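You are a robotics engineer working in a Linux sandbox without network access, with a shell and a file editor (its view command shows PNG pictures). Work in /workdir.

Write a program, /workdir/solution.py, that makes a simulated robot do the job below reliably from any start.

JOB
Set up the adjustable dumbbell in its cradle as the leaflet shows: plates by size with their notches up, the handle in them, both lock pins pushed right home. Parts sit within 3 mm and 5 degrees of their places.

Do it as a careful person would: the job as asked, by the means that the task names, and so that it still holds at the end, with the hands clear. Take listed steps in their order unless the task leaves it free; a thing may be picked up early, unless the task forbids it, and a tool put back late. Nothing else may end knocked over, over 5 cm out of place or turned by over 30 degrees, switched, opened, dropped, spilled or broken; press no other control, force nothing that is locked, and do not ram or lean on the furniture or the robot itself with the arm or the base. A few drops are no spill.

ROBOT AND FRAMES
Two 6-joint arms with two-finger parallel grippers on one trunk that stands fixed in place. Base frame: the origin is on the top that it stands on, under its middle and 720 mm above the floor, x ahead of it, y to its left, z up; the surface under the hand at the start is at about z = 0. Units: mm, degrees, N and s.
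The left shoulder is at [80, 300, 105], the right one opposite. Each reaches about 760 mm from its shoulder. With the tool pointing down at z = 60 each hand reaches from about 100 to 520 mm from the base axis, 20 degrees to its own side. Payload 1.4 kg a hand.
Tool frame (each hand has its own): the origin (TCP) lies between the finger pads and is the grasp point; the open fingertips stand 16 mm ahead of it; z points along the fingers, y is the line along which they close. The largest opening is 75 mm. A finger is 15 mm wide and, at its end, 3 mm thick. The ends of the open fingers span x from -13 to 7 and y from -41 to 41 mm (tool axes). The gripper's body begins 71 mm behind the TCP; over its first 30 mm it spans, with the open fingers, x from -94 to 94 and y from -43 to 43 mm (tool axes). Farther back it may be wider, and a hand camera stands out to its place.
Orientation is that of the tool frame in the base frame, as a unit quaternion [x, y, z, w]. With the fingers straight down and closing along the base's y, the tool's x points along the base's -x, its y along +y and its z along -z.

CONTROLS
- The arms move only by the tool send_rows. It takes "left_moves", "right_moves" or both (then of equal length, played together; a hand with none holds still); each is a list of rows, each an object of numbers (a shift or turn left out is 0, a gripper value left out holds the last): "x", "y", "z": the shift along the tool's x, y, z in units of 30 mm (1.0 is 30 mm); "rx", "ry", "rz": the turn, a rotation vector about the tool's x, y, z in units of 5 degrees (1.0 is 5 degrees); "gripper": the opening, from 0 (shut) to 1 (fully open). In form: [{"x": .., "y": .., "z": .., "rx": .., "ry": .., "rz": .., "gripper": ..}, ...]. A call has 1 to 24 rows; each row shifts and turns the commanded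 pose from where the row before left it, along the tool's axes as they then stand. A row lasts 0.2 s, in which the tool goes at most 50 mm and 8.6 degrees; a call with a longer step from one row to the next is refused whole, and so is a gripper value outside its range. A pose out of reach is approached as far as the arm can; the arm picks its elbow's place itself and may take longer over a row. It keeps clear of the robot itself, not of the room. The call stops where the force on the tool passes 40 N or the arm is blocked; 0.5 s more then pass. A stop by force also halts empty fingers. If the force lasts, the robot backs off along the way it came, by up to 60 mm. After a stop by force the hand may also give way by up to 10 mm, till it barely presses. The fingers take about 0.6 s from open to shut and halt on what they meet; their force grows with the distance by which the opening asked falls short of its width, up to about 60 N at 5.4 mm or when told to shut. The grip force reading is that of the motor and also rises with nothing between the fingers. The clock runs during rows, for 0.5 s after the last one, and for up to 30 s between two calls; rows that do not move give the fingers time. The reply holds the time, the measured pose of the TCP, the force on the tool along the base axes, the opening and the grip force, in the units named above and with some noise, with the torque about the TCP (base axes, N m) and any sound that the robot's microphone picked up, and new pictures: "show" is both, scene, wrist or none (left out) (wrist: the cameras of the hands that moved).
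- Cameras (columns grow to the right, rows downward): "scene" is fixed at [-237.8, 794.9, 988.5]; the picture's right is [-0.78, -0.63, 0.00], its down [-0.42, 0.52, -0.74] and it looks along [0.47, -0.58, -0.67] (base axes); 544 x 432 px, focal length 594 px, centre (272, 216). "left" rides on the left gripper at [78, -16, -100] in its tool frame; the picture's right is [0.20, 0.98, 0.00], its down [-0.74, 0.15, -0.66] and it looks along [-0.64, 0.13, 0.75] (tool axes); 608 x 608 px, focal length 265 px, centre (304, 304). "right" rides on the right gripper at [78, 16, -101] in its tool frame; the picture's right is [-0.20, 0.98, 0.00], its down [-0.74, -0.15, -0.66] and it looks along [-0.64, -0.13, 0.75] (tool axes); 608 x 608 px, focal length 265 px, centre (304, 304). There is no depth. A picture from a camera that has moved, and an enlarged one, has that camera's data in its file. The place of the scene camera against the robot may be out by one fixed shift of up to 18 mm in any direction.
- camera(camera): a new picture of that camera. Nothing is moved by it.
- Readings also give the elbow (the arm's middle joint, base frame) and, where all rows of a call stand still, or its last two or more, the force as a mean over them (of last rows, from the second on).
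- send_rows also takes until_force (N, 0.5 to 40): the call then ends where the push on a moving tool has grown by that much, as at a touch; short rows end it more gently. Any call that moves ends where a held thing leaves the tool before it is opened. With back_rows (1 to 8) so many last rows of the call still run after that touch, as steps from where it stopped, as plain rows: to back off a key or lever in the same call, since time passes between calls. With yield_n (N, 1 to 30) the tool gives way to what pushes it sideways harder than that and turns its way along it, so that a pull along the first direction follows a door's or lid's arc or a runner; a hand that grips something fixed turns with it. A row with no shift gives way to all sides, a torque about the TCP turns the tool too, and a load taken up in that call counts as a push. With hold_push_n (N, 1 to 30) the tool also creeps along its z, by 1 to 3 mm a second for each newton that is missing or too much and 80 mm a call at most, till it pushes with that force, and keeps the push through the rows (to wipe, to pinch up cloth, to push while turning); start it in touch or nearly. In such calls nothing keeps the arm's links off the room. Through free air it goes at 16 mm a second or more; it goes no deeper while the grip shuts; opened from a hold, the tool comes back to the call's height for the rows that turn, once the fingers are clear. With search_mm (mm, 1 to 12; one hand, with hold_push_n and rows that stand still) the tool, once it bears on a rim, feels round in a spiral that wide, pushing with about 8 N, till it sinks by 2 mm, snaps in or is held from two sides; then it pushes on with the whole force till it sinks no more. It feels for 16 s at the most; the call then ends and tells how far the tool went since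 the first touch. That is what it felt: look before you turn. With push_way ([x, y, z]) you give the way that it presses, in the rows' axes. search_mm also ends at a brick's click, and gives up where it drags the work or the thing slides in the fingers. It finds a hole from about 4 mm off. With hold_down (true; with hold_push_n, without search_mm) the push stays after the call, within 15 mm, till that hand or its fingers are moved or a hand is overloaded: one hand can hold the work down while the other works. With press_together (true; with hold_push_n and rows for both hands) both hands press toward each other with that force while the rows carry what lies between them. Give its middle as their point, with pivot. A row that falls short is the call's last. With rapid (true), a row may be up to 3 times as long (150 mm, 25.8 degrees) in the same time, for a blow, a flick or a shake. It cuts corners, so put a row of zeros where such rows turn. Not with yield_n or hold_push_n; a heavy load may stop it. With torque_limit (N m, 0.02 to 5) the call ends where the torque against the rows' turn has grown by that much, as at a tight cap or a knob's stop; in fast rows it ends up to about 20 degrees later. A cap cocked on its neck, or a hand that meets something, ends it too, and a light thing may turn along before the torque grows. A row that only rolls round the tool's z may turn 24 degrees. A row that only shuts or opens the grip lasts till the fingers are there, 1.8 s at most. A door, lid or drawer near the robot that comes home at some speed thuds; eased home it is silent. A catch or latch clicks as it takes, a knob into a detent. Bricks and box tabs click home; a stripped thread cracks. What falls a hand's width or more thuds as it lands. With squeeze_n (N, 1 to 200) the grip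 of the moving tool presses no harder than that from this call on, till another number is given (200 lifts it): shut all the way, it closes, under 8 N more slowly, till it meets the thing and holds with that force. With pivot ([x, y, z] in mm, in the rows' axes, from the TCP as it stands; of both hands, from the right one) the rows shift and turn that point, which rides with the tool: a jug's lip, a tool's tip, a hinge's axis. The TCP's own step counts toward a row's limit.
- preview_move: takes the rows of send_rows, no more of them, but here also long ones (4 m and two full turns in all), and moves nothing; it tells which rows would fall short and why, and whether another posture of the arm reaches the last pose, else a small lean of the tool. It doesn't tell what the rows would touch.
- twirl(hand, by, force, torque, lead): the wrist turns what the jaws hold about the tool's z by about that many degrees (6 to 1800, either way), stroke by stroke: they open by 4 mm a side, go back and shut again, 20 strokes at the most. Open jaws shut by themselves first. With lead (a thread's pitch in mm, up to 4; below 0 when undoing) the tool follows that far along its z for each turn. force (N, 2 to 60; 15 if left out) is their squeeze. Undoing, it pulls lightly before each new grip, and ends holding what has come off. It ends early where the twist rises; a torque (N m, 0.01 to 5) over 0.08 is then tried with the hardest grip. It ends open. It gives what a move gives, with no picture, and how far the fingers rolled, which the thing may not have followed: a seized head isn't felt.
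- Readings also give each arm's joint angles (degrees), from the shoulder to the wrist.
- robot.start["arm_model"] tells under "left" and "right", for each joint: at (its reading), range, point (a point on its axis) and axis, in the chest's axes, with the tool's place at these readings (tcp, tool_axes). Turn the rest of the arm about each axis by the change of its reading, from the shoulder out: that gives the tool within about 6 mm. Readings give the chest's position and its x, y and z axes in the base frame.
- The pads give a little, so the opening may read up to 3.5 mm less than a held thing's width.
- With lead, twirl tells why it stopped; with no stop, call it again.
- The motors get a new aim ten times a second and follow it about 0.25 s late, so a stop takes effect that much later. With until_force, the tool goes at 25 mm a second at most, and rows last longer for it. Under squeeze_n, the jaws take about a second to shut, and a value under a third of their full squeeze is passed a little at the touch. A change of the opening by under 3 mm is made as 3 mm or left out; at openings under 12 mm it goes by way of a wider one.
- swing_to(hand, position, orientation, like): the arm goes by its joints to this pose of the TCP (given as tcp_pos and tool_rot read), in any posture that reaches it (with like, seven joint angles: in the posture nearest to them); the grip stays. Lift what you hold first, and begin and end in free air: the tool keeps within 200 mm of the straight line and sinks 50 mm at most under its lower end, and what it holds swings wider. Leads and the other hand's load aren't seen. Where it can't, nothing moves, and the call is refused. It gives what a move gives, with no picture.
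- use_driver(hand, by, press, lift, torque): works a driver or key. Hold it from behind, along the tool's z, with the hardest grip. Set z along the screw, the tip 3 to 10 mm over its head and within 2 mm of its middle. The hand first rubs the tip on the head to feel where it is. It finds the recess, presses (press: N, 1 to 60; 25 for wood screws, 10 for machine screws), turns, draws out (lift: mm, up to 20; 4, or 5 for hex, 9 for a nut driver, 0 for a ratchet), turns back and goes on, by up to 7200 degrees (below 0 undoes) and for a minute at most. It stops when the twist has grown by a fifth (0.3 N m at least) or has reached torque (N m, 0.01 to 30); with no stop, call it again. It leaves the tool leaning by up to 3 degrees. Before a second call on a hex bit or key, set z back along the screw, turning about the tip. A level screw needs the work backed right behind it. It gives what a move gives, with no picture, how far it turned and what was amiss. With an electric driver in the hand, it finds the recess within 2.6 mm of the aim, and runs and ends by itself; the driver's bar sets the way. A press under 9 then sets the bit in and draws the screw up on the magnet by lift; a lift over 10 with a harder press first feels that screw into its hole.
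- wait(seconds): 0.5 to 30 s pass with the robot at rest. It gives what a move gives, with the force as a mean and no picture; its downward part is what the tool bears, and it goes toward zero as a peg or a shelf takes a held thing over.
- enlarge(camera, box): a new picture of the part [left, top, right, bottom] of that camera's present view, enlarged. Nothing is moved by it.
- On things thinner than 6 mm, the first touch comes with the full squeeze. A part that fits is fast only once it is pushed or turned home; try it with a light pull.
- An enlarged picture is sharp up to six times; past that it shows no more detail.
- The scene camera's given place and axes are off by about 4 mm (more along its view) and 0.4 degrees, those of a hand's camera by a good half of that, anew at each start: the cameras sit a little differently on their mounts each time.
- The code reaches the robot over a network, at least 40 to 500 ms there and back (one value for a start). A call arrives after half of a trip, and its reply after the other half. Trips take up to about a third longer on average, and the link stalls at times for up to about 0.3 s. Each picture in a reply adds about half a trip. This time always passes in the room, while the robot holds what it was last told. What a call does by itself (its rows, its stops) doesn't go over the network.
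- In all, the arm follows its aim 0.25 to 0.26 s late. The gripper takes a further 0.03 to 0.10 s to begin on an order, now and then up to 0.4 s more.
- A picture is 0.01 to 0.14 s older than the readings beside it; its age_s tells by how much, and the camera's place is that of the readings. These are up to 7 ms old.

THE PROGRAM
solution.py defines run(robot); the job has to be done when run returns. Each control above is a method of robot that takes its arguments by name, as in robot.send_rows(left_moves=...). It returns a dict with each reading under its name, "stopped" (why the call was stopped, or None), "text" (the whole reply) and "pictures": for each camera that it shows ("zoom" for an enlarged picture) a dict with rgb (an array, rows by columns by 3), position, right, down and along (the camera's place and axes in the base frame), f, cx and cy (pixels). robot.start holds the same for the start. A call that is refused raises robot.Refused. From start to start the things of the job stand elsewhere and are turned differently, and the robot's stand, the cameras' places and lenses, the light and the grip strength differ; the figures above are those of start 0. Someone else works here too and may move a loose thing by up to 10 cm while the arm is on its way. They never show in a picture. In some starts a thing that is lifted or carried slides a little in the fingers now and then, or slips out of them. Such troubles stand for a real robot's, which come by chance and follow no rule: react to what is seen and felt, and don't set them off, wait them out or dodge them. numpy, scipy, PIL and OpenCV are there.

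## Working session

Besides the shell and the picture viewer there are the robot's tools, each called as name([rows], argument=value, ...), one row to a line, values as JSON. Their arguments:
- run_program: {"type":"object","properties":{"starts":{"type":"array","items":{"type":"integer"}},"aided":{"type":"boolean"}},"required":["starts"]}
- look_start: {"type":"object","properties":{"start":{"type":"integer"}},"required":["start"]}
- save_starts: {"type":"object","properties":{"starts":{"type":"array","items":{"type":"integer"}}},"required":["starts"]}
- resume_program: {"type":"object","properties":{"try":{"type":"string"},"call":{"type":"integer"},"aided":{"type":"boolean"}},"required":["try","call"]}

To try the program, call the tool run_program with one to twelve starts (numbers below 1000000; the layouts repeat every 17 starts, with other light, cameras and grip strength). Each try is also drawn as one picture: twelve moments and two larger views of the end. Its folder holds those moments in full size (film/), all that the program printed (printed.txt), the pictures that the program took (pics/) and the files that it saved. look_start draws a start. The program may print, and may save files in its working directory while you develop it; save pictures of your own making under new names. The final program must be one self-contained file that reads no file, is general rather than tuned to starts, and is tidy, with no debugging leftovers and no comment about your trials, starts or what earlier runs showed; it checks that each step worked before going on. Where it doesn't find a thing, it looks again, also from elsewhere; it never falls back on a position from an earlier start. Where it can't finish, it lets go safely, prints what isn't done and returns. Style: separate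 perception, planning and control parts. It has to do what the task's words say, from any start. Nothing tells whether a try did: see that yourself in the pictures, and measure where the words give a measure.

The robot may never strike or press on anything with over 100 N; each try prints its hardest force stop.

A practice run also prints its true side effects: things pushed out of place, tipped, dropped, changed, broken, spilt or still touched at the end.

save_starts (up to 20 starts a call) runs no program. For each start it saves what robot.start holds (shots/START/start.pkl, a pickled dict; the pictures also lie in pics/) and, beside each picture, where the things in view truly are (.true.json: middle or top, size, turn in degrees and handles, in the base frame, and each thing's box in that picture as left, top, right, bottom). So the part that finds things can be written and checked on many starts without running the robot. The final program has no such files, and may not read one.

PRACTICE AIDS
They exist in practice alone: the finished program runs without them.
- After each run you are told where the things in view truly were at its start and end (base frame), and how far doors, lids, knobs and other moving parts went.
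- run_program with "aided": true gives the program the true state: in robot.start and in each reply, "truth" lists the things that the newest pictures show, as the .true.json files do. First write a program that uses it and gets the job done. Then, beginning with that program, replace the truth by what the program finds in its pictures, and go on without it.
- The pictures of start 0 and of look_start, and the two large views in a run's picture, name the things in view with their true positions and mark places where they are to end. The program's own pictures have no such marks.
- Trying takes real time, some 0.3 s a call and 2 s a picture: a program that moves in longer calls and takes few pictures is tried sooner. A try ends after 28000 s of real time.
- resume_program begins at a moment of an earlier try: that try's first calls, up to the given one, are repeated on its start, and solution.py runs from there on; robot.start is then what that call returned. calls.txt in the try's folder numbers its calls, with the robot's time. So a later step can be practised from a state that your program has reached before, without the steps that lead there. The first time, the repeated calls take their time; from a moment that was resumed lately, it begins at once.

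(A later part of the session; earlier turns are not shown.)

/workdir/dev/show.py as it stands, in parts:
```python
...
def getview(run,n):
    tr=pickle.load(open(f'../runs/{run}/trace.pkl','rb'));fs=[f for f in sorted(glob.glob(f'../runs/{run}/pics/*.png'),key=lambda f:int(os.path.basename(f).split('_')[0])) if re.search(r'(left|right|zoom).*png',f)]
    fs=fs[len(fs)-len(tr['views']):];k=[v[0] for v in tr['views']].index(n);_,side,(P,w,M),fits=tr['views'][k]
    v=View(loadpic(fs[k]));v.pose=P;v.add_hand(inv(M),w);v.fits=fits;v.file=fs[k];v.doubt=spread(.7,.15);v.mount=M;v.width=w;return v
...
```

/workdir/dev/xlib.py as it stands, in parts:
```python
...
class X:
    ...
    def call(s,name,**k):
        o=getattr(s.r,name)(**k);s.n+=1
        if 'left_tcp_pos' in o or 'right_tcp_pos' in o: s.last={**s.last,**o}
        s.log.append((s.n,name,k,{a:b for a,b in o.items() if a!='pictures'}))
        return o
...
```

```bash
cd /workdir/dev; tail -22 src/f_planning.py; echo ------; cat build.sh mk.sh cfg.py x_order.py; echo -----; cat dbg.py trace.py; echo -----; cat show.py t_own.py core.py reach.py
```

```text
def attempt(work, step, arguments):
    for _ in range(ATTEMPTS):
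        try:
            step(work, *arguments)
            return True
        except Trouble as trouble:
            print(f'Trouble: {trouble}.')
    return False


def run(robot):
    work = Workplace(robot)
    steps = job_steps()
    for done, (_, step, arguments) in enumerate(steps):
        if not attempt(work, step, arguments):
            print('Not done:', '; '.join(name for name, _, _ in steps[done:]))
            break
    else:
        print('The dumbbell is set up.')
    for arm in list(work.busy):
        work.park(arm)
------
#!/bin/bash
cd /workdir/dev
python3 - "$@" <<'P'
import sys,glob
fs=sorted(glob.glob('src/*.py'))
skip=[a[1:] for a in sys.argv[1:] if a.startswith('-')]
fs=[f for f in fs if not any(s in f for s in skip)]+[a for a in sys.argv[1:] if not a.startswith('-')]
s='\n\n\n'.join(open(f).read().strip('\n') for f in fs)+'\n'
compile(s,'solution.py','exec');open('../solution.py','w').write(s)
P
#!/bin/bash
# mk.sh [resume tuple] [stop lambda]
cd /workdir/dev; echo "RESUME=${1:-None}; STOP_AT=${2:-None}" > cfg.py; ./build.sh dbg.py cfg.py trace.py
RESUME=None; STOP_AT=None
_js=job_steps
def job_steps():
    s=_js();return s[:2]+[s[k] for k in (2,10,11,4,8,12)]
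ATTEMPTS=2
-----
import pickle,time as _time
np.set_printoptions(precision=2,suppress=True,linewidth=220)
LOG=open('log.txt','w')
def log(*a): print(*a,file=LOG,flush=True)
_N=[0]
def snap(view,bodies,tag='',s=1):
    img=cv2.resize(np.uint8(255*(view.rgb[:,:,::-1]/255.)**.7),None,fx=s,fy=s,interpolation=cv2.INTER_CUBIC)
    for k,(sh,T) in enumerate(bodies):
        col=[(0,255,0),(0,255,255),(255,0,255)][min(k,2)]
        for u in view.pixels(apply(T,visible_edges(view,sh,T,bodies[:k]+bodies[k+1:],4).points)): cv2.circle(img,tuple(int(x) for x in ((u+.5)*s-.5)*16),9,col,-1,cv2.LINE_AA,4)
    _N[0]+=1;cv2.putText(img,tag,(4,600*s),0,.5,(0,255,255));cv2.imwrite('s%03d.jpg'%_N[0],img,[1,92])
def tw(T): return to_twist(T)
def truths(reply,name):
    t=reply.get('truth') or []
    if isinstance(t,dict): t=t.get('things',[])
    return [x for x in t if name in x['name']]
class Rec:
    """records calls"""
    def __init__(s,robot):
        s.r=robot;s.start=robot.start;s.Refused=robot.Refused;s.calls=[];s.last=robot.start;s.truth=robot.start.get('truth');s.n=0
    def __getattr__(s,name):
        f=getattr(s.r,name)
        def g(**k):
            o=f(**k);s.n+=1;s.last=o
            if o.get('pictures'): s.truth=o.get('truth')
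            s.calls.append((s.n,name,k,{a:b for a,b in o.items() if a not in('pictures','text')},s.note));return o
        return g
    note=None
    def save(s): pickle.dump((s.calls,{a:b for a,b in s.start.items() if a!='pictures'}),open('calls.pkl','wb'))
    def near(s,name,p):
        t=truths({'truth':s.truth},name)
        if not t: return None
        t=min(t,key=lambda t:np.linalg.norm(np.subtract(t['centre'],p)));return t
def full_start(robot):
    st=dict(robot.start);st['pictures']=dict(st.get('pictures') or {})
    for h in('left','right'):
        if h not in st['pictures']: st['pictures'][h]=robot.camera(camera=h)['pictures'][h]
    robot.start=st
# dev-only tracing
import time as _time,traceback as _tb
_run=run;_t0=_time.time();TR={}
def _wrap(o,name,after):
    f=getattr(o,name) if not isinstance(o,dict) else o[name]
    def g(*a,**k):
        r=f(*a,**k);after(r,*a,**k);return r
    if isinstance(o,dict): o[name]=g
    else: setattr(o,name,g)
NAMES={'red':'small','blue':'medium','black':'large','orange':'dumbbell handle','yellow':'lock pin'}
def _C():
    if 'C' not in TR:
        b=inv(TR['work'].arms[1].calibration.base)[:3,3]
        if b[0]<100: return np.zeros(3)
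        TR['C']=np.array([350,min((-20,-70,-120),key=lambda y:abs(y-b[1])),0.])
    return TR['C']
def _truth(shape,T):
    col=shape.pieces[0][1]
    if col not in NAMES or not robot.truth: return ''
    p=apply(T,[0,-37,0]) if col=='yellow' else T[:3,3]
    t=robot.near(NAMES[col],p+_C())
    return '' if not t else 'true-est %s y%s t%s'%((np.subtract(t['centre'],_C())-p).round(1),t.get('yaw'),t.get('tilt'))
_loc=locate
def locate(view,shape,*a,**k):
    f=_loc(view,shape,*a,**k);TR['fit']=f;return f
def _sight(f,view,shape,guess,*a,**k):
    log('  sight',robot.n,shape.pieces[0][1],'%.2f'%f.support,f.count,tw(f.pose).round(1),_truth(shape,f.pose))
    TR['views'][-1][3].append((shape.pieces[0][1],f.pose,f.support))
_wrap(globals(),'sight',_sight)
def _look(v,a,*z): TR['views'].append([robot.n,a.side,(v.pose,a.width,a.calibration.mount),[]])
_wrap(Arm,'look',_look)
def _ori(r,a,v,*x,**k):
    log('  orient',robot.n,a.side[0],'%.2f'%TR['fit'].support,TR['fit'].count,'' if r else 'NO');TR['views'][-1][2]=(v.pose,a.width,a.calibration.mount)
_wrap(Arm,'orient',_ori)
def _mv(ok,a,*s,**k):
    g=s[-1];log('  go',robot.n,a.side[0],g[:3,3].round(),'err',np.r_[a.tool[:3,3]-g[:3,3],tw(a.tool@inv(g))[3:]].round(1),'F',a.force,'w',a.width,'' if ok else 'STOPPED %s q %s'%(a.stopped,a.q.round()))
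    if not ok: log(robot.last['text'][:300])
    for l in robot.last['text'].split('\n'):
        if 'sound' in l or 'heard' in l: log('   ',l)
_wrap(Arm,'move',_mv)
_wrap(Arm,'grip',lambda r,a,o,*x,**k:log('  grip',robot.n,o,a.width,[l for l in robot.last['text'].split('\n') if 'sound' in l or 'heard' in l] or ''))
_wrap(globals(),'find_all',lambda r,v,kind,*a:log(' found',kind.name,[tw(T).round().tolist() for T in r]))
_att=attempt
def attempt(work,step,arguments):
    TR['work']=work
    key=(step.__name__,arguments)
    if TR.get('skip') and key!=TR['skip']: return True
    TR['skip']=None
    if STOP_AT and STOP_AT(key): return False
    def st(w,*a):
        log('==',key,'call',robot.n,'t',robot.last.get('time'),'real %.0f'%(_time.time()-_t0))
        TR['states'][robot.n]=(key,_dump(w))
        try: step(w,*a)
        except Trouble as t: log('TROUBLE',robot.n,t);raise
    return _att(work,st,arguments)
def _dump(w):
    h=w.hold
    return pickle.dumps(dict(arms={e:(a.calibration.state,a.calibration.cov,a.calibration.nominal_mount,a.calibration.cradle,a.aim,a.bias,a.load) for e,a in w.arms.items()},
      pieces=w.cradle.pieces,loose=[(t.kind.name,t.pose) for t in w.loose],busy=[a.side for a in w.busy],hold=h and (h.arm.side,w.loose.index(h.thing),h.inhand,h.origin)))
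_init=Workplace.__init__
def _winit(w,r):
    _init(w,r);TR['work']=w
    if RESUME:
        key,d=pickle.load(open('/workdir/runs/%s/trace.pkl'%RESUME[0],'rb'))['states'][RESUME[1]];d=pickle.loads(d);TR['skip']=key;robot.n=RESUME[1]
        for e,x in d['arms'].items():
            a=w.arms[e];c=a.calibration;c.state,c.cov,c.nominal_mount,c.cradle,a.aim,a.bias,a.load=x
        K={k.name:k for k in [HANDLE,PIN,*PLATES.values()]};A={a.side:a for a in w.arms.values()}
        w.cradle=Shape(d['pieces']);w.loose=[Thing(K[n],T) for n,T in d['loose']];w.busy={A[s] for s in d['busy']}
        if d['hold']:
            s,k,H,o=d['hold'];w.hold=Hold(A[s],w.loose[k]);w.hold.inhand,w.hold.origin=H,o
Workplace.__init__=_winit
def run(r):
    global robot
    robot=Rec(r);TR.update(views=[],states={})
    if RESUME: full_start(robot);robot.n=0
    try: _run(robot)
    except Exception: log(_tb.format_exc());raise
    finally:
        robot.save();pickle.dump(dict(views=TR['views'],states=TR['states']),open('trace.pkl','wb'))
        for a in TR['work'].arms.values(): log('cal',a.calibration.state[:18].round(1))
        log('END calls',robot.n,'t',robot.last.get('time'),'real %.0f'%(_time.time()-_t0))
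-----
"""show.py run cols scale crop call..."""
from core import *
import re,os
KIND={k.colour:k for k in[HANDLE,PIN,*PLATES.values()]}
def getview(run,n):
    tr=pickle.load(open(f'../runs/{run}/trace.pkl','rb'));fs=[f for f in sorted(glob.glob(f'../runs/{run}/pics/*.png'),key=lambda f:int(os.path.basename(f).split('_')[0])) if re.search(r'(left|right|zoom).*png',f)]
    fs=fs[len(fs)-len(tr['views']):];k=[v[0] for v in tr['views']].index(n);_,side,(P,w,M),fits=tr['views'][k]
    v=View(loadpic(fs[k]));v.pose=P;v.add_hand(inv(M),w);v.fits=fits;v.file=fs[k];v.doubt=spread(.7,.15);v.mount=M;v.width=w;return v
if __name__=='__main__':
    run=sys.argv[1];cols=int(sys.argv[2]);s=float(sys.argv[3]);crop=eval(sys.argv[4]);ims=[]
    for n in sys.argv[5:]:
        v=getview(run,int(n));im=cv2.resize(np.uint8(255*(v.rgb[:,:,::-1]/255.)**.7),None,fx=s,fy=s,interpolation=cv2.INTER_CUBIC)
        if v.fits:
            c,T,_=max(v.fits,key=lambda f:f[2]);draw(v,KIND[c].shape,inv(v.pose)@T,img=im,s=s)
        im=im[int(crop[1]*s):int(crop[3]*s),int(crop[0]*s):int(crop[2]*s)].copy();cv2.putText(im,n,(4,16),0,.55,(0,255,255));ims.append(im)
    ims+=[ims[0]*0]*(-len(ims)%cols);cv2.imwrite('/tmp/a.png',np.vstack([np.hstack(ims[k:k+cols]) for k in range(0,len(ims),cols)]))
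_TR={}
def truth_at(run,n):
    if run not in _TR: _TR[run]=pickle.load(open(f'../runs/{run}/calls.pkl','rb'))[0]
    t=[c for c in _TR[run] if c[0]==n][0][3]['truth'];return t['things'] if isinstance(t,dict) else t
def state_at(run,n):
    st=pickle.load(open(f'../runs/{run}/trace.pkl','rb'))['states'];k=max(k for k in st if k<n);return st[k][0],pickle.loads(st[k][1])
def resized(v,s):
    p=dict(rgb=cv2.resize(v.rgb,None,fx=s,fy=s,interpolation=cv2.INTER_AREA),position=v.reported[:3,3],right=v.reported[:3,0],down=v.reported[:3,1],along=v.reported[:3,2]);s=p['rgb'].shape[0]/v.rgb.shape[0]
    p.update(f=v.f*s,cx=(v.centre[0]+.5)*s,cy=(v.centre[1]+.5)*s);w=View(p);w.pose,w.doubt,w.fits=v.pose,v.doubt,v.fits;w.add_hand(inv(v.mount),v.width);return w
from show import *
import time
for run,y0 in(('018_start28',-120),('018_start5',-20)):
    tr=pickle.load(open(f'../runs/{run}/trace.pkl','rb'));R={}
    for n,side,_,fits in tr['views'][:75]:
        if len(fits)!=1 or abs(fits[0][1][0,3])>10: continue
        key,d=state_at(run,n)
        if key[0]!='seat_plate' or (side=='left')!=(key[1][1]==1): continue
        c,T,_=fits[0];v0=getview(run,n);t=min((t for t in truth_at(run,n) if 'plate' in t['name']),key=lambda t:np.linalg.norm(np.subtract(t['centre'],[350,y0,0])-T[:3,3]));cr=Shape(d['pieces'])
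        for s in(1,.6):
            v=resized(v0,s);t0=time.time();g=locate(v,cr,inv(v.pose),spread(1,.2),[(KIND[c].shape,inv(v.pose)@T)]);v.pose=inv(g.pose)
            f=sight(v,KIND[c].shape,T,spread(.8,2,.8,1.5,.7,1.5),[(cr,np.eye(4))],enough=.6);x=to_twist(f.pose);e=key[1][1]
            R.setdefault(s,[]).append([n,g.support,f.support,e*(t['centre'][1]-y0-x[1]),e*(t['yaw']+90-x[5]),t['tilt']-np.hypot(x[3],x[4]),time.time()-t0])
    for s,r in R.items():
        r=np.array(r);print(run,s,len(r),'mean',r[:,1:].mean(0),'sd',r[:,1:].std(0),'bad',r[(np.abs(r[:,3])>1)|(np.abs(r[:,4])>1.1),0])
import glob as _g
for _f in sorted(_g.glob('/workdir/dev/src/*.py')): exec(compile(open(_f).read(),_f,'exec'))
from util import *
def draw(v,shape,T,others=(),img=None,col=(0,255,0),s=1,sp=3):
    if img is None: img=cv2.resize(np.uint8(255*(v.rgb[:,:,::-1]/255.)**.75),None,fx=s,fy=s,interpolation=cv2.INTER_CUBIC)
    for u in v.pixels(apply(T,visible_edges(v,shape,T,others,sp).points)): cv2.circle(img,tuple(int(x) for x in ((u+.5)*s-.5)*16),10,col,-1,cv2.LINE_AA,4)
    return img
from core import *
DOWN=pose(R=np.diag([-1.,1,-1]))
def hand(p,yaw=0,pitch=0,tilt=0): return shift(*p)@turn(y=-tilt)@turn(z=yaw)@turn(y=-pitch)@DOWN@shift(z=-FINGERTIP)
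st=pickle.load(open('../shots/0/start.pkl','rb'));K={e:Chain(st['arm_model'][h],shift(z=105)) for e,h in((1,'left'),(-1,'right'))}
def sol(e,p,yaw,pitch,tilt):
    k=K[e];q=k.at.copy();T0=k.forward(q)[0];T=hand(p,yaw,pitch,tilt)
    for s in(.25,.5,.75,1): q=k.inverse(between(T0,T,s),q)
    m=np.minimum(q-k.limits[:,0],k.limits[:,1]-q);err=np.linalg.norm(k.forward(q)[0][:3,3]-T[:3,3])
    return q,m.min() if err<.1 else -99,m.argmin()
if __name__=='__main__':
  for e in(1,-1):
    for flip,pitch in((1,20),(1,30),(1,38),(-1,0),(-1,-15),(-1,-30)):
        yaw=-90*e*flip
        for y0 in(-20,-120):
            s=''
            for name,p in(('pick',(230,y0+e*335,9)),('lift',(230,y0+e*335,70)),('pre',(350,y0+e*280,33)),('in',(350,y0+e*180,33))):
                s+=' %s '%name+' '.join('%3d/%d'%sol(e,p,yaw,pitch,t)[1:] for t in(-20,0,20,35))
            print(e,flip,'%3d %4d'%(pitch,y0),s)
```

```bash
cd /workdir; ls runs; ls runs/018_start5 | head -20; ls runs/018_start5/pics | wc -l; df -h . | tail -1; cat runs/018_start5/log.txt | head -120 | cut -c1-220
```

```text
002_start1
003_start4
004_start4
005_start4
006_start13
006_start7
006_start9
007_start4
008_start11
008_start4
009_start4
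010_start4
011_start4
012_start4
013_start4
014_start1
015_start1
016_start2
016_start28
016_start3
016_start40
016_start5
016_start59
017_start28
017_start3
018_start28
018_start5
calls.pkl
calls.txt
film
film.png
log.txt
pics
printed.txt
solution.py
trace.pkl
180
/dev/vda        252G  2.3G   79G   3% /
== ('take_bearings', (1,)) call 0 t 0.0 real 0
  go 1 l [398. 295. 160.] err [ 0.8 -0.  -0.4 -0.1 -4.6  0.4] F [-0.7 -0.6 -1. ] w 75.0 
  go 2 l [341. 110. 165.] err [ 2.3  0.3  0.9 -0.3 -0.5 -0.2] F [-0.7  1.5 -0.8] w 75.0 
  orient 3 l 0.70 946 
  go 4 l [-24.  61. 130.] err [-3.6  1.5 -1.9  0.1  0.5 -0.2] F [0.9 0.2 0.5] w 75.0 
  orient 5 l 0.67 1572 
  go 6 l [-21. 115. 160.] err [-1.4  1.1 -1.2  0.4  0.2  0.2] F [-1.1 -0.4 -1.3] w 75.0 
  orient 7 l 0.67 1507 
  go 8 l [ 15. 139. 160.] err [-0.3  0.2 -0.7  0.4  0.3  0.1] F [-1.4  1.4 -1.5] w 75.0 
  orient 9 l 0.72 627 
== ('take_bearings', (-1,)) call 9 t None real 14
  go 10 l [-29. 181. 236.] err [-2.2  0.2 -1.4  0.2 -0.1 -0.2] F [-0.3 -1.1  0.1] w 75.0 
  orient 11 l 0.61 781 
  go 12 r [ 395. -295.  160.] err [-0.4  0.5 -1.   0.3 -5.5 -0.4] F [ 0.8 -0.4 -0.6] w 75.0 
  go 13 r [ 341. -110.  165.] err [ 1.9  0.5  2.2  0.3 -0.6  0. ] F [ 0.  -0.3  0.3] w 75.0 
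  orient 14 r 0.69 1247 
  go 15 r [-24. -61. 130.] err [-2.1 -0.6 -1.6 -0.1  0.2  0.2] F [1.  0.3 0.3] w 75.0 
  orient 16 r 0.67 1559 
  go 17 r [ -21. -115.  160.] err [ 0.3 -0.8  2.1  0.5  0.  -0.2] F [-0.3 -0.3 -1.5] w 75.0 
  orient 18 r 0.64 1358 
  go 19 r [  15. -139.  160.] err [ 0.6 -0.5 -1.3 -0.5  0.   0.2] F [-0.9 -0.1 -1.6] w 75.0 
  orient 20 r 0.72 612 
== ('seat_plate', ('red', 1, 5)) call 20 t None real 33
  go 21 r [ -29. -181.  236.] err [-1.3  0.3 -0.2  0.1  0.   0. ] F [-0.2  0.6 -1.1] w 75.0 
  orient 22 r 0.55 752 
  go 23 l [ 84. 275. 180.] err [ 1.7  0.5 -1.3  0.  -0.2  0.4] F [-1.7  0.8 -0.9] w 75.0 
  orient 24 l 0.28 50 NO
  sight 24 red 0.60 159 [105.6 179.1  42.9  -0.1   0.4  -0.8] true-est [-0.6  0.9  2.1] y-90.0 t0
  sight 24 red 0.48 166 [103.3 293.2  45.3  -0.1   0.1   0.4] true-est [ 1.7  0.8 -0.3] y-90.0 t0
 found red plate [[106.0, 179.0, 43.0, -0.0, 0.0, -1.0], [103.0, 293.0, 45.0, -0.0, 0.0, 0.0]]
  sight 24 blue 0.37 92 [105.1 254.7  51.5   0.    0.2  -0.4] true-est [-0.1  1.3 -0.5] y-90.0 t0
  sight 24 blue 0.62 176 [106.8 370.5  47.8   0.1   0.4   0.3] true-est [-1.8 -0.5  3.2] y-90.0 t0
 found blue plate [[105.0, 255.0, 51.0, 0.0, 0.0, -0.0], [107.0, 370.0, 48.0, 0.0, 0.0, 0.0]]
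  sight 24 black 0.64 185 [106.2 216.8  54.   -0.3   0.6  -0.2] true-est [-1.2  1.2  3. ] y-90.0 t0
  sight 24 black 0.76 187 [106.8 332.3  53.8  -0.1   0.6   0.1] true-est [-1.8 -0.3  3.2] y-90.0 t0
 found black plate [[106.0, 217.0, 54.0, -0.0, 1.0, -0.0], [107.0, 332.0, 54.0, -0.0, 1.0, 0.0]]
  go 25 l [ 81. 179. 143.] err [-0.7  0.8 -1.4  0.2  0.4  0.1] F [-0.6  0.4  0.4] w 27.4 
  orient 26 l 0.58 242 
  sight 26 red 0.59 86 [105.3 178.4  42.8  -0.4   0.6   0.2] true-est [-0.3  1.6  2.2] y-90.0 t0
  go 27 l [ 81. 178. 106.] err [-0.5  1.4 -4.5  0.3  0.3  0. ] F [ 0.9 -0.3 -0.6] w 27.4 
  orient 28 l 0.71 266 
  sight 28 red 0.49 100 [106.5 178.9  42.8  -0.8   0.6   0. ] true-est [-1.5  1.1  2.2] y-90.0 t0
  go 29 l [ 82. 179.  86.] err [-1.  -1.7  1.5 -0.2  0.5 -0.4] F [ 0.2  0.3 -0.1] w 27.4 
  grip 30 0 9.7 
  go 31 l [ 72. 177. 202.] err [ 1.9 -0.  -1.2 -0.2  0.2  0.3] F [ 1.3 -1.3 -3.1] w 9.7 
  go 32 l [-35. 147. 202.] err [-0.3  0.  -0.8  0.  -0.3 -0. ] F [ 0.5  1.  -1.9] w 9.7 
  go 33 l [-26. 147. 150.] err [-0.4 -0.4 -1.3  0.   0.2 -0.1] F [-0.2  1.7 -3.2] w 9.7 
  orient 34 r 0.57 761 
  sight 34 red 0.49 144 [ -2.7 148.5 106.5   0.1  -0.3   0.1] true-est [-1.3 -2.5  1.5] y-90.0 t1
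  orient 35 l 0.71 516 
  sight 35 red 0.41 64 [ -2.5 145.9 106.5   0.8  -0.2  -0.8] true-est [-1.5  0.1  1.5] y-90.0 t1
  go 36 l [-24. 152. 136.] err [-0.4  0.2  1.2  0.  -0.  -0.2] F [ 1.2 -2.  -2. ] w 9.7 
  orient 37 l 0.72 487 
  sight 37 red 0.42 69 [ -0.1 151.8  94.1  -0.   -0.1  -0.3] true-est [-1.9  0.2  0.9] y-90.0 t0
  go 38 l [-24. 153. 134.] err [ 0.1  0.  -0.1 -0.1 -0.   0.1] F [ 0.8 -1.  -2.4] w 9.7 
  orient 39 l 0.72 476 
  sight 39 red 0.38 71 [  0.4 152.6  91.3  -0.   -0.1   0. ] true-est [-1.4  0.4  1.7] y-89.0 t0
  go 40 l [-24. 153. 107.] err [-0.1  0.2 -1.   0.1  0.  -0.1] F [-1.4  1.3 -2. ] w 9.7 
  orient 41 r 0.58 718 
  sight 41 red 0.51 124 [  0.6 153.2  64.7   0.2  -1.9  -0.1] true-est [-1.6 -0.2  0.3] y-89.0 t0
  orient 42 l 0.68 368 
  sight 42 red 0.43 81 [  0.5 151.8  64.9  -1.5  -1.8  -0.9] true-est [-1.5  1.2  0.1] y-89.0 t0
  grip 44 16 15.6 
  go 45 l [-26. 153. 150.] err [ 0.9  0.4 -0.2 -0.3 -0.1  0.1] F [-0.5 -0.2 -1.3] w 15.6 
  orient 46 r 0.57 718 
  sight 46 red 0.53 133 [  0.7 152.9  61.4   0.   -0.3  -0.1] true-est [-0.7  0.1  0.6] y-90.0 t0
  orient 47 l 0.70 426 
  sight 47 red 0.42 108 [  0.8 152.   61.4  -1.6  -0.3  -0.7] true-est [-0.8  1.   0.6] y-90.0 t0
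== ('seat_plate', ('black', 1, 1)) call 47 t None real 84
  go 48 l [ 82. 217. 142.] err [-0.9 -1.2  3.8 -0.2 -0.1 -0.4] F [-0.1 -1.   0.2] w 26.7 
  orient 49 l 0.48 249 
  sight 49 black 0.45 97 [107.5 219.   53.9   0.2   0.7   1.5] true-est [-2.5 -1.   3.1] y-90.0 t0
  go 50 l [ 83. 218. 129.] err [-0.2 -0.1 -1.1  0.1 -0.2 -0.2] F [-0.6 -0.1  0.3] w 26.7 
  orient 51 l 0.48 226 
  sight 51 black 0.45 127 [107.3 217.1  54.2  -0.2   0.7  -0.4] true-est [-2.3  0.9  2.8] y-90.0 t0
  go 52 l [ 83. 217. 109.] err [-0.6 -0.6 -0.8 -0.2  0.3  0.1] F [-0.6 -0.4  0.8] w 26.7 
  grip 53 0 9.9 
  go 54 l [ 71. 217. 226.] err [ 0.9 -0.8 -3.7  0.1  0.5  0.2] F [-0.3  1.  -6.2] w 9.9 
  go 55 l [-36.  93. 226.] err [-0.5 -0.4  0.3 -0.2  0.2 -0.5] F [ 0.1  0.8 -6.4] w 9.9 
  go 56 l [-25.  93. 173.] err [-0.5 -0.4  1.  -0.2 -0.3 -0.1] F [-1.  -0.7 -4.4] w 9.9 
  orient 57 r 0.56 761 
  sight 57 black 0.40 178 [ -2.5  93.2 119.7  -0.2  -1.2  -0.2] true-est [-1.5 -0.2  1.3] y-90.0 t1
  orient 58 l 0.50 673 
  sight 58 black 0.44 78 [ -2.1  92.9 120.   -0.1  -0.8   0.2] true-est [-1.9  0.1  1. ] y-90.0 t1
  go 59 l [-24.  98. 158.] err [ 0.3  0.2 -0.4 -0.2  0.2  0.1] F [ 0.  -1.8 -4.6] w 9.9 
  orient 60 l 0.51 648 
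  sight 60 black 0.39 83 [  0.2  97.4 104.6  -0.1   0.4   0.1] true-est [-2.2  0.6  0.4] y-90.0 t0
  go 61 l [-24.  98. 123.] err [ 0.8 -1.8 -0.4  0.2  0.1  0.1] F [ 0.4 -0.9 -5.5] w 9.9 
  orient 62 r 0.52 505 
  sight 62 black 0.46 148 [ 1.4 96.  69.1  0.   0.1 -0.1] true-est [-0.4  1.   0.9] y-90.0 t1
  orient 63 l 0.49 586 
  sight 63 black 0.45 75 [ 1.8 95.8 69.3 -0.2  0.4 -1. ] true-est [-0.8  1.2  0.7] y-90.0 t1
  grip 65 16 15.9 
  go 66 l [-24.  98. 150.] err [ 0.9  1.1  2.2 -0.  -0.1  0.1] F [-1.1  1.4 -1.5] w 15.9 
  orient 67 r 0.51 562 
  sight 67 black 0.44 148 [ 2.1 97.7 61.9  0.1 -1.4 -0.1] true-est [-2.1  0.3  0.1] y-90.0 t0
  orient 68 l 0.50 589 
  sight 68 black 0.44 115 [ 2.5 96.8 62.2 -1.1 -1.  -1.3] true-est [-2.5  1.2 -0.2] y-90.0 t0
== ('seat_plate', ('black', 1, 0)) call 68 t None real 122
  go 69 l [ 82. 332. 142.] err [-0.2 -0.5  2.1  0.4 -0.4 -0.2] F [1.9 0.5 1.8] w 26.9 
  orient 70 l 0.50 40 NO
  sight 70 black 0.53 114 [107.  331.3  53.8  -0.2   0.7  -0.5] true-est [-2.   0.7  3.2] y-90.0 t0
  go 71 l [ 83. 332. 129.] err [-0.2  0.2 -1.3  0.2  0.4  0. ] F [0.1 1.2 0.7] w 26.9 
  orient 72 l 0.59 39 NO
  sight 72 black 0.57 94 [106.6 333.4  53.6  -0.1   0.8   1.8] true-est [-1.6 -1.4  3.4] y-90.0 t0
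  go 73 l [ 82. 333. 109.] err [ 0.4  1.3  1.9  0.2 -0.1  0.4] F [ 1.1 -0.7 -0.2] w 26.9 
  grip 74 0 9.9 
  go 75 l [ 70. 332. 228.] err [-0.3 -1.  -2.5 -0.3  0.8 -0.3] F [ 0.  -0.5 -6.7] w 9.9 
  go 76 l [-37.  80. 228.] err [ 1.  -0.9 -0.4 -0.5  0.  -0.1] F [ 0.2  0.3 -5.5] w 9.9 
  go 77 l [-25.  80. 176.] err [-1.8 -0.2 -0.3 -0.1 -0.1 -0.3] F [ 0.   0.2 -3.9] w 9.9 
  orient 78 r 0.51 557 
  sight 78 black 0.51 178 [ -4.3  80.6 119.9   0.2  -1.5   0.2] true-est [-0.7 -1.6  1.1] y-90.0 t1
  orient 79 l 0.45 683 
  sight 79 black 0.46 75 [ -4.2  79.6 119.8   0.6  -1.5   0.7] true-est [-0.8 -0.6  1.2] y-90.0 t1
  go 80 l [-22.  84. 161.] err [ 0.   0.5  0.3  0.1 -0.1  0.3] F [ 0.6 -0.3 -3.8] w 9.9 
  orient 81 l 0.45 661 
  sight 81 black 0.39 71 [  0.6  84.2 105.8   0.1  -0.1   0.4] true-est [-0.6 -1.2  1.2] y-91.0 t1
  go 82 l [-22.  85. 131.] err [ 0.5  1.   0.7  0.  -0.1  0.2] F [ 1.  -1.5 -5.8] w 9.9 
  orient 83 r 0.48 509 
  sight 83 black 0.49 121 [ 0.8 85.1 76.5  0.   0.4  0.4] true-est [ 0.2 -1.1  1.5] y-91.0 t1
```

```bash
cd /workdir/dev; export OMP_NUM_THREADS=1 OPENBLAS_NUM_THREADS=1; sed -n 120,260p ../runs/018_start5/log.txt | grep -v orient | cut -c1-150 | sed -n 20,75p; cat > raw.py <<'E'
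"""raw.py run cols scale call... : plain pictures"""
from show import *
run=sys.argv[1];cols=int(sys.argv[2]);s=float(sys.argv[3]);ims=[]
for n in sys.argv[4:]:
    r=run
    if ':' in n: r,n=n.split(':')
    v=getview(r,int(n));im=cv2.resize(np.uint8(255*(v.rgb[:,:,::-1]/255.)**.7),(int(608*s),)*2,interpolation=cv2.INTER_AREA);cv2.putText(im,n,(4,16),0,.55,(0,255,255));ims.append(im)
ims+=[ims[0]*0]*(-len(ims)%cols);cv2.imwrite('/tmp/a.png',np.vstack([np.hstack(ims[k:k+cols]) for k in range(0,len(ims),cols)]))
E
python3 -W ignore raw.py 018_start5 3 0.8 37 60 81 108 138 140
```

```text
  sight 95 red 0.52 83 [ 106.2 -179.2   43.3    0.4    0.    -0.2] true-est [-1.2 -0.8  1.7] y-90.0 t0
  go 96 r [  82. -179.  106.] err [-0.4 -0.4 -0.7 -0.3  0.2  0. ] F [1.2 0.8 1. ] w 27.4 
  sight 97 red 0.56 93 [ 106.3 -179.7   43.5    0.2    0.2   -2.7] true-est [-1.3 -0.3  1.5] y-90.0 t0
  go 98 r [  82. -179.   87.] err [0.3 0.2 0.2 0.1 0.  0.2] F [-1.5 -1.3 -0.6] w 27.4 
  grip 99 0 9.7 
  go 100 r [  74. -179.  203.] err [-0.7 -0.3 -1.4 -0.2  0.2 -0. ] F [ 1.2 -0.7 -3.7] w 9.7 
  go 101 r [ -33. -149.  203.] err [-0.5 -0.4  0.1  0.4  0.  -0.3] F [ 1.9  0.  -0.3] w 9.7 
  go 102 r [ -24. -149.  150.] err [-4.  -0.8 -0.5 -0.5  0.9  0.4] F [-1.3 -0.4 -3.9] w 9.7 
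  sight 103 red 0.61 148 [  -5.  -150.   107.9   -0.6    1.5    0.3] true-est [-2.   2.   1.1] y-89.0 t1
  sight 104 red 0.44 55 [  -5.1 -149.6  107.7   -0.8    1.5   -0.7] true-est [-1.9  1.6  1.3] y-89.0 t1
  go 105 r [ -24. -153.  135.] err [ 1.2  1.4  0.2  0.3 -0.3 -0.1] F [ 0.8  0.6 -2.6] w 9.7 
  sight 106 red 0.43 59 [   1.3 -151.2   93.5    0.2   -0.2   -0.1] true-est [-1.3  2.2  1.5] y-88.0 t1
  go 107 r [ -24. -153.  133.] err [ 2.1 -1.2  0.3  0.  -0.2 -0.2] F [ 0.1  0.9 -3.5] w 9.7 
  sight 108 red 0.43 59 [   1.9 -153.6   91.5    0.4   -0.2   -1. ] true-est [-0.9  1.6  1.5] y-88.0 t1
  go 109 r [ -24. -153.  131.] err [-0.2  0.3 -0.8 -0.1 -0.2 -0.1] F [ 0.2  0.7 -2.2] w 9.7 
  sight 110 red 0.45 59 [   0.1 -154.1   88.7    0.2   -0.2   -0.6] true-est [-1.1  2.1  1.3] y-88.0 t1
  go 111 r [ -24. -153.  129.] err [ 0.2  0.6  0.8  0.1 -0.1  0.2] F [-1.4  0.  -3. ] w 9.7 
  sight 112 red 0.44 59 [   0.1 -152.    88.2    0.4   -0.1    0.1] true-est [-1.1  2.   0.8] y-87.0 t1
  go 113 r [ -24. -153.  106.] err [-2.  -1.3 13.3  0.2 -0.6 -0.9] F [-2.9 -0.1  9. ] w 9.7 
  sight 114 red 0.57 142 [  -2.2 -154.6   78.1    0.1   -1.    -0.9] true-est [-1.8  1.6  0.9] y-89.0 t1
  sight 115 red 0.43 59 [  -2.3 -154.1   78.2   -0.4   -0.9   -0.3] true-est [-1.7  1.1  0.8] y-89.0 t1
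  go 116 r [ -24. -151.  105.] err [-0.6 -2.9  1.7 -0.7 -0.1 -0.8] F [-0.3  0.  -0.1] w 9.7 
  sight 117 red 0.60 128 [  -0.4 -154.5   65.1   -0.7   -0.1   -0.8] true-est [-1.6  2.5  0.9] y-89.0 t1
  sight 118 red 0.47 59 [  -0.4 -153.9   65.2   -0.8    0.1   -0.7] true-est [-1.6  1.9  0.8] y-89.0 t1
  grip 120 16 15.6 
  go 121 r [ -25. -154.  150.] err [ 2.3  0.2  0.8  0.3 -0.6 -0. ] F [-0.4 -1.1 -1. ] w 15.6 
  sight 122 red 0.57 135 [   0.6 -152.9   61.4   -0.1    0.4   -0.1] true-est [-0.6 -0.1  0.6] y-90.0 t0
  sight 123 red 0.44 81 [   0.6 -152.1   61.4    0.7    0.5    0.5] true-est [-0.6 -0.9  0.6] y-90.0 t0
== ('seat_plate', ('blue', -1, 3)) call 123 t None real 215
  go 124 r [  83. -218.  143.] err [-0.2 -0.5  3.7 -0.2 -0.5 -0.1] F [0.3 0.6 0.2] w 26.7 
  sight 125 blue 0.48 99 [ 106.6 -220.    48.8   -0.4    0.4   -2.2] true-est [-1.6  2.   2.2] y-90.0 t0
  go 126 r [  82. -219.  118.] err [-0.3  0.6 -2.4 -0.3  0.3  0.1] F [ 0.5 -0.2  1.2] w 26.7 
  sight 127 blue 0.41 81 [ 106.7 -219.8   48.8   -0.6    0.3   -2.7] true-est [-1.7  1.8  2.2] y-90.0 t0
  go 128 r [  82. -219.   98.] err [-0.1 -0.1 -1.3  0.5  0.2 -0.1] F [-0.4 -0.1  0.8] w 26.7 
  grip 129 0 9.7 
  go 130 r [  72. -219.  213.] err [-0.5 -0.8 -4.6 -0.3  1.1 -0.3] F [ 0.4  0.4 -5. ] w 9.7 
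  go 131 r [ -34. -123.  213.] err [-1.  -1.2 -0.8 -0.1  0.1 -0.2] F [ 0.2  0.5 -4.2] w 9.7 
  go 132 r [ -25. -123.  161.] err [-1.5 -0.2  0.8 -0.1  0.4 -0.1] F [-1.5  0.2 -4.2] w 9.7 
  sight 133 blue 0.58 162 [  -3.7 -121.6  115.1   -0.1    1.    -0.2] true-est [-1.3  1.6  0.9] y-89.0 t0
  sight 134 blue 0.39 64 [  -3.7 -121.3  115.    -1.3    1.    -0.1] true-est [-1.3  1.3  1. ] y-89.0 t0
  go 135 r [ -25. -127.  145.] err [ 0.5  0.8  1.5  0.2  0.  -0.1] F [ 0.9  0.8 -2.9] w 9.7 
  sight 136 blue 0.43 64 [   0.4 -124.5  100.8   -0.2   -0.     0. ] true-est [-1.4  1.5  1.2] y-89.0 t2
  go 137 r [ -25. -127.  143.] err [ 1.2  0.9  0.2 -0.1 -0.1 -0.1] F [ 1.3  1.1 -2.5] w 9.7 
  sight 138 blue 0.40 63 [   1.1 -124.3   97.5   -0.3   -0.2    0. ] true-est [-1.1  2.3  0.5] y-89.0 t2
  go 139 r [ -25. -127.  141.] err [ 0.1 -0.2 -0.8  0.2 -0.2  0.3] F [ 0.2 -0.3 -3.3] w 9.7 
  sight 140 blue 0.43 63 [  -0.2 -125.2   94.5    0.1   -0.2    0.3] true-est [-0.8  2.2  0.5] y-89.0 t3
  go 141 r [ -25. -127.  116.] err [-2.6 -0.2 20.4  0.8 -1.6  0.3] F [-1.7 -1.6 11.1] w 9.7 
  sight 142 blue 0.52 163 [  -1.5 -124.8   91.7    0.8   -1.     0.2] true-est [-0.5  0.8  0.3] y-89.0 t3
  sight 143 blue 0.39 63 [  -1.5 -125.8   91.6    0.5   -1.     0.3] true-est [-0.5  1.8  0.4] y-89.0 t3
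  go 144 r [ -25. -125.  115.] err [-2.  -2.6 21.3  0.3 -1.8  0.2] F [-1.7 -2.1 11.5] w 9.7 
  sight 145 blue 0.54 162 [  -0.8 -125.6   91.4    0.4   -0.8    0.2] true-est [-1.2  1.6  0.6] y-89.0 t3
  sight 146 blue 0.37 61 [  -1.  -125.7   91.3    0.5   -0.9    0.3] true-est [-1.   1.7  0.7] y-89.0 t3
  go 147 r [ -25. -129.  116.] err [-1.4 -1.3 21.   0.9 -1.7 -0.1] F [-2.8 -1.3 11.8] w 9.7 
  sight 148 blue 0.54 162 [  -0.8 -127.8   91.4    1.    -1.3    0.1] true-est [-2.2  3.8  0.6] y-89.0 t4
  sight 149 blue 0.38 62 [  -1.  -126.2   91.2    1.2   -1.4    0.2] true-est [-2.   1.2  0.8] y-89.0 t4
  go 150 r [ -25. -124.  116.] err [-2.9 -2.7 20.9  0.7 -1.9  0.4] F [-2.8 -2.8 11.4] w 9.7 
```

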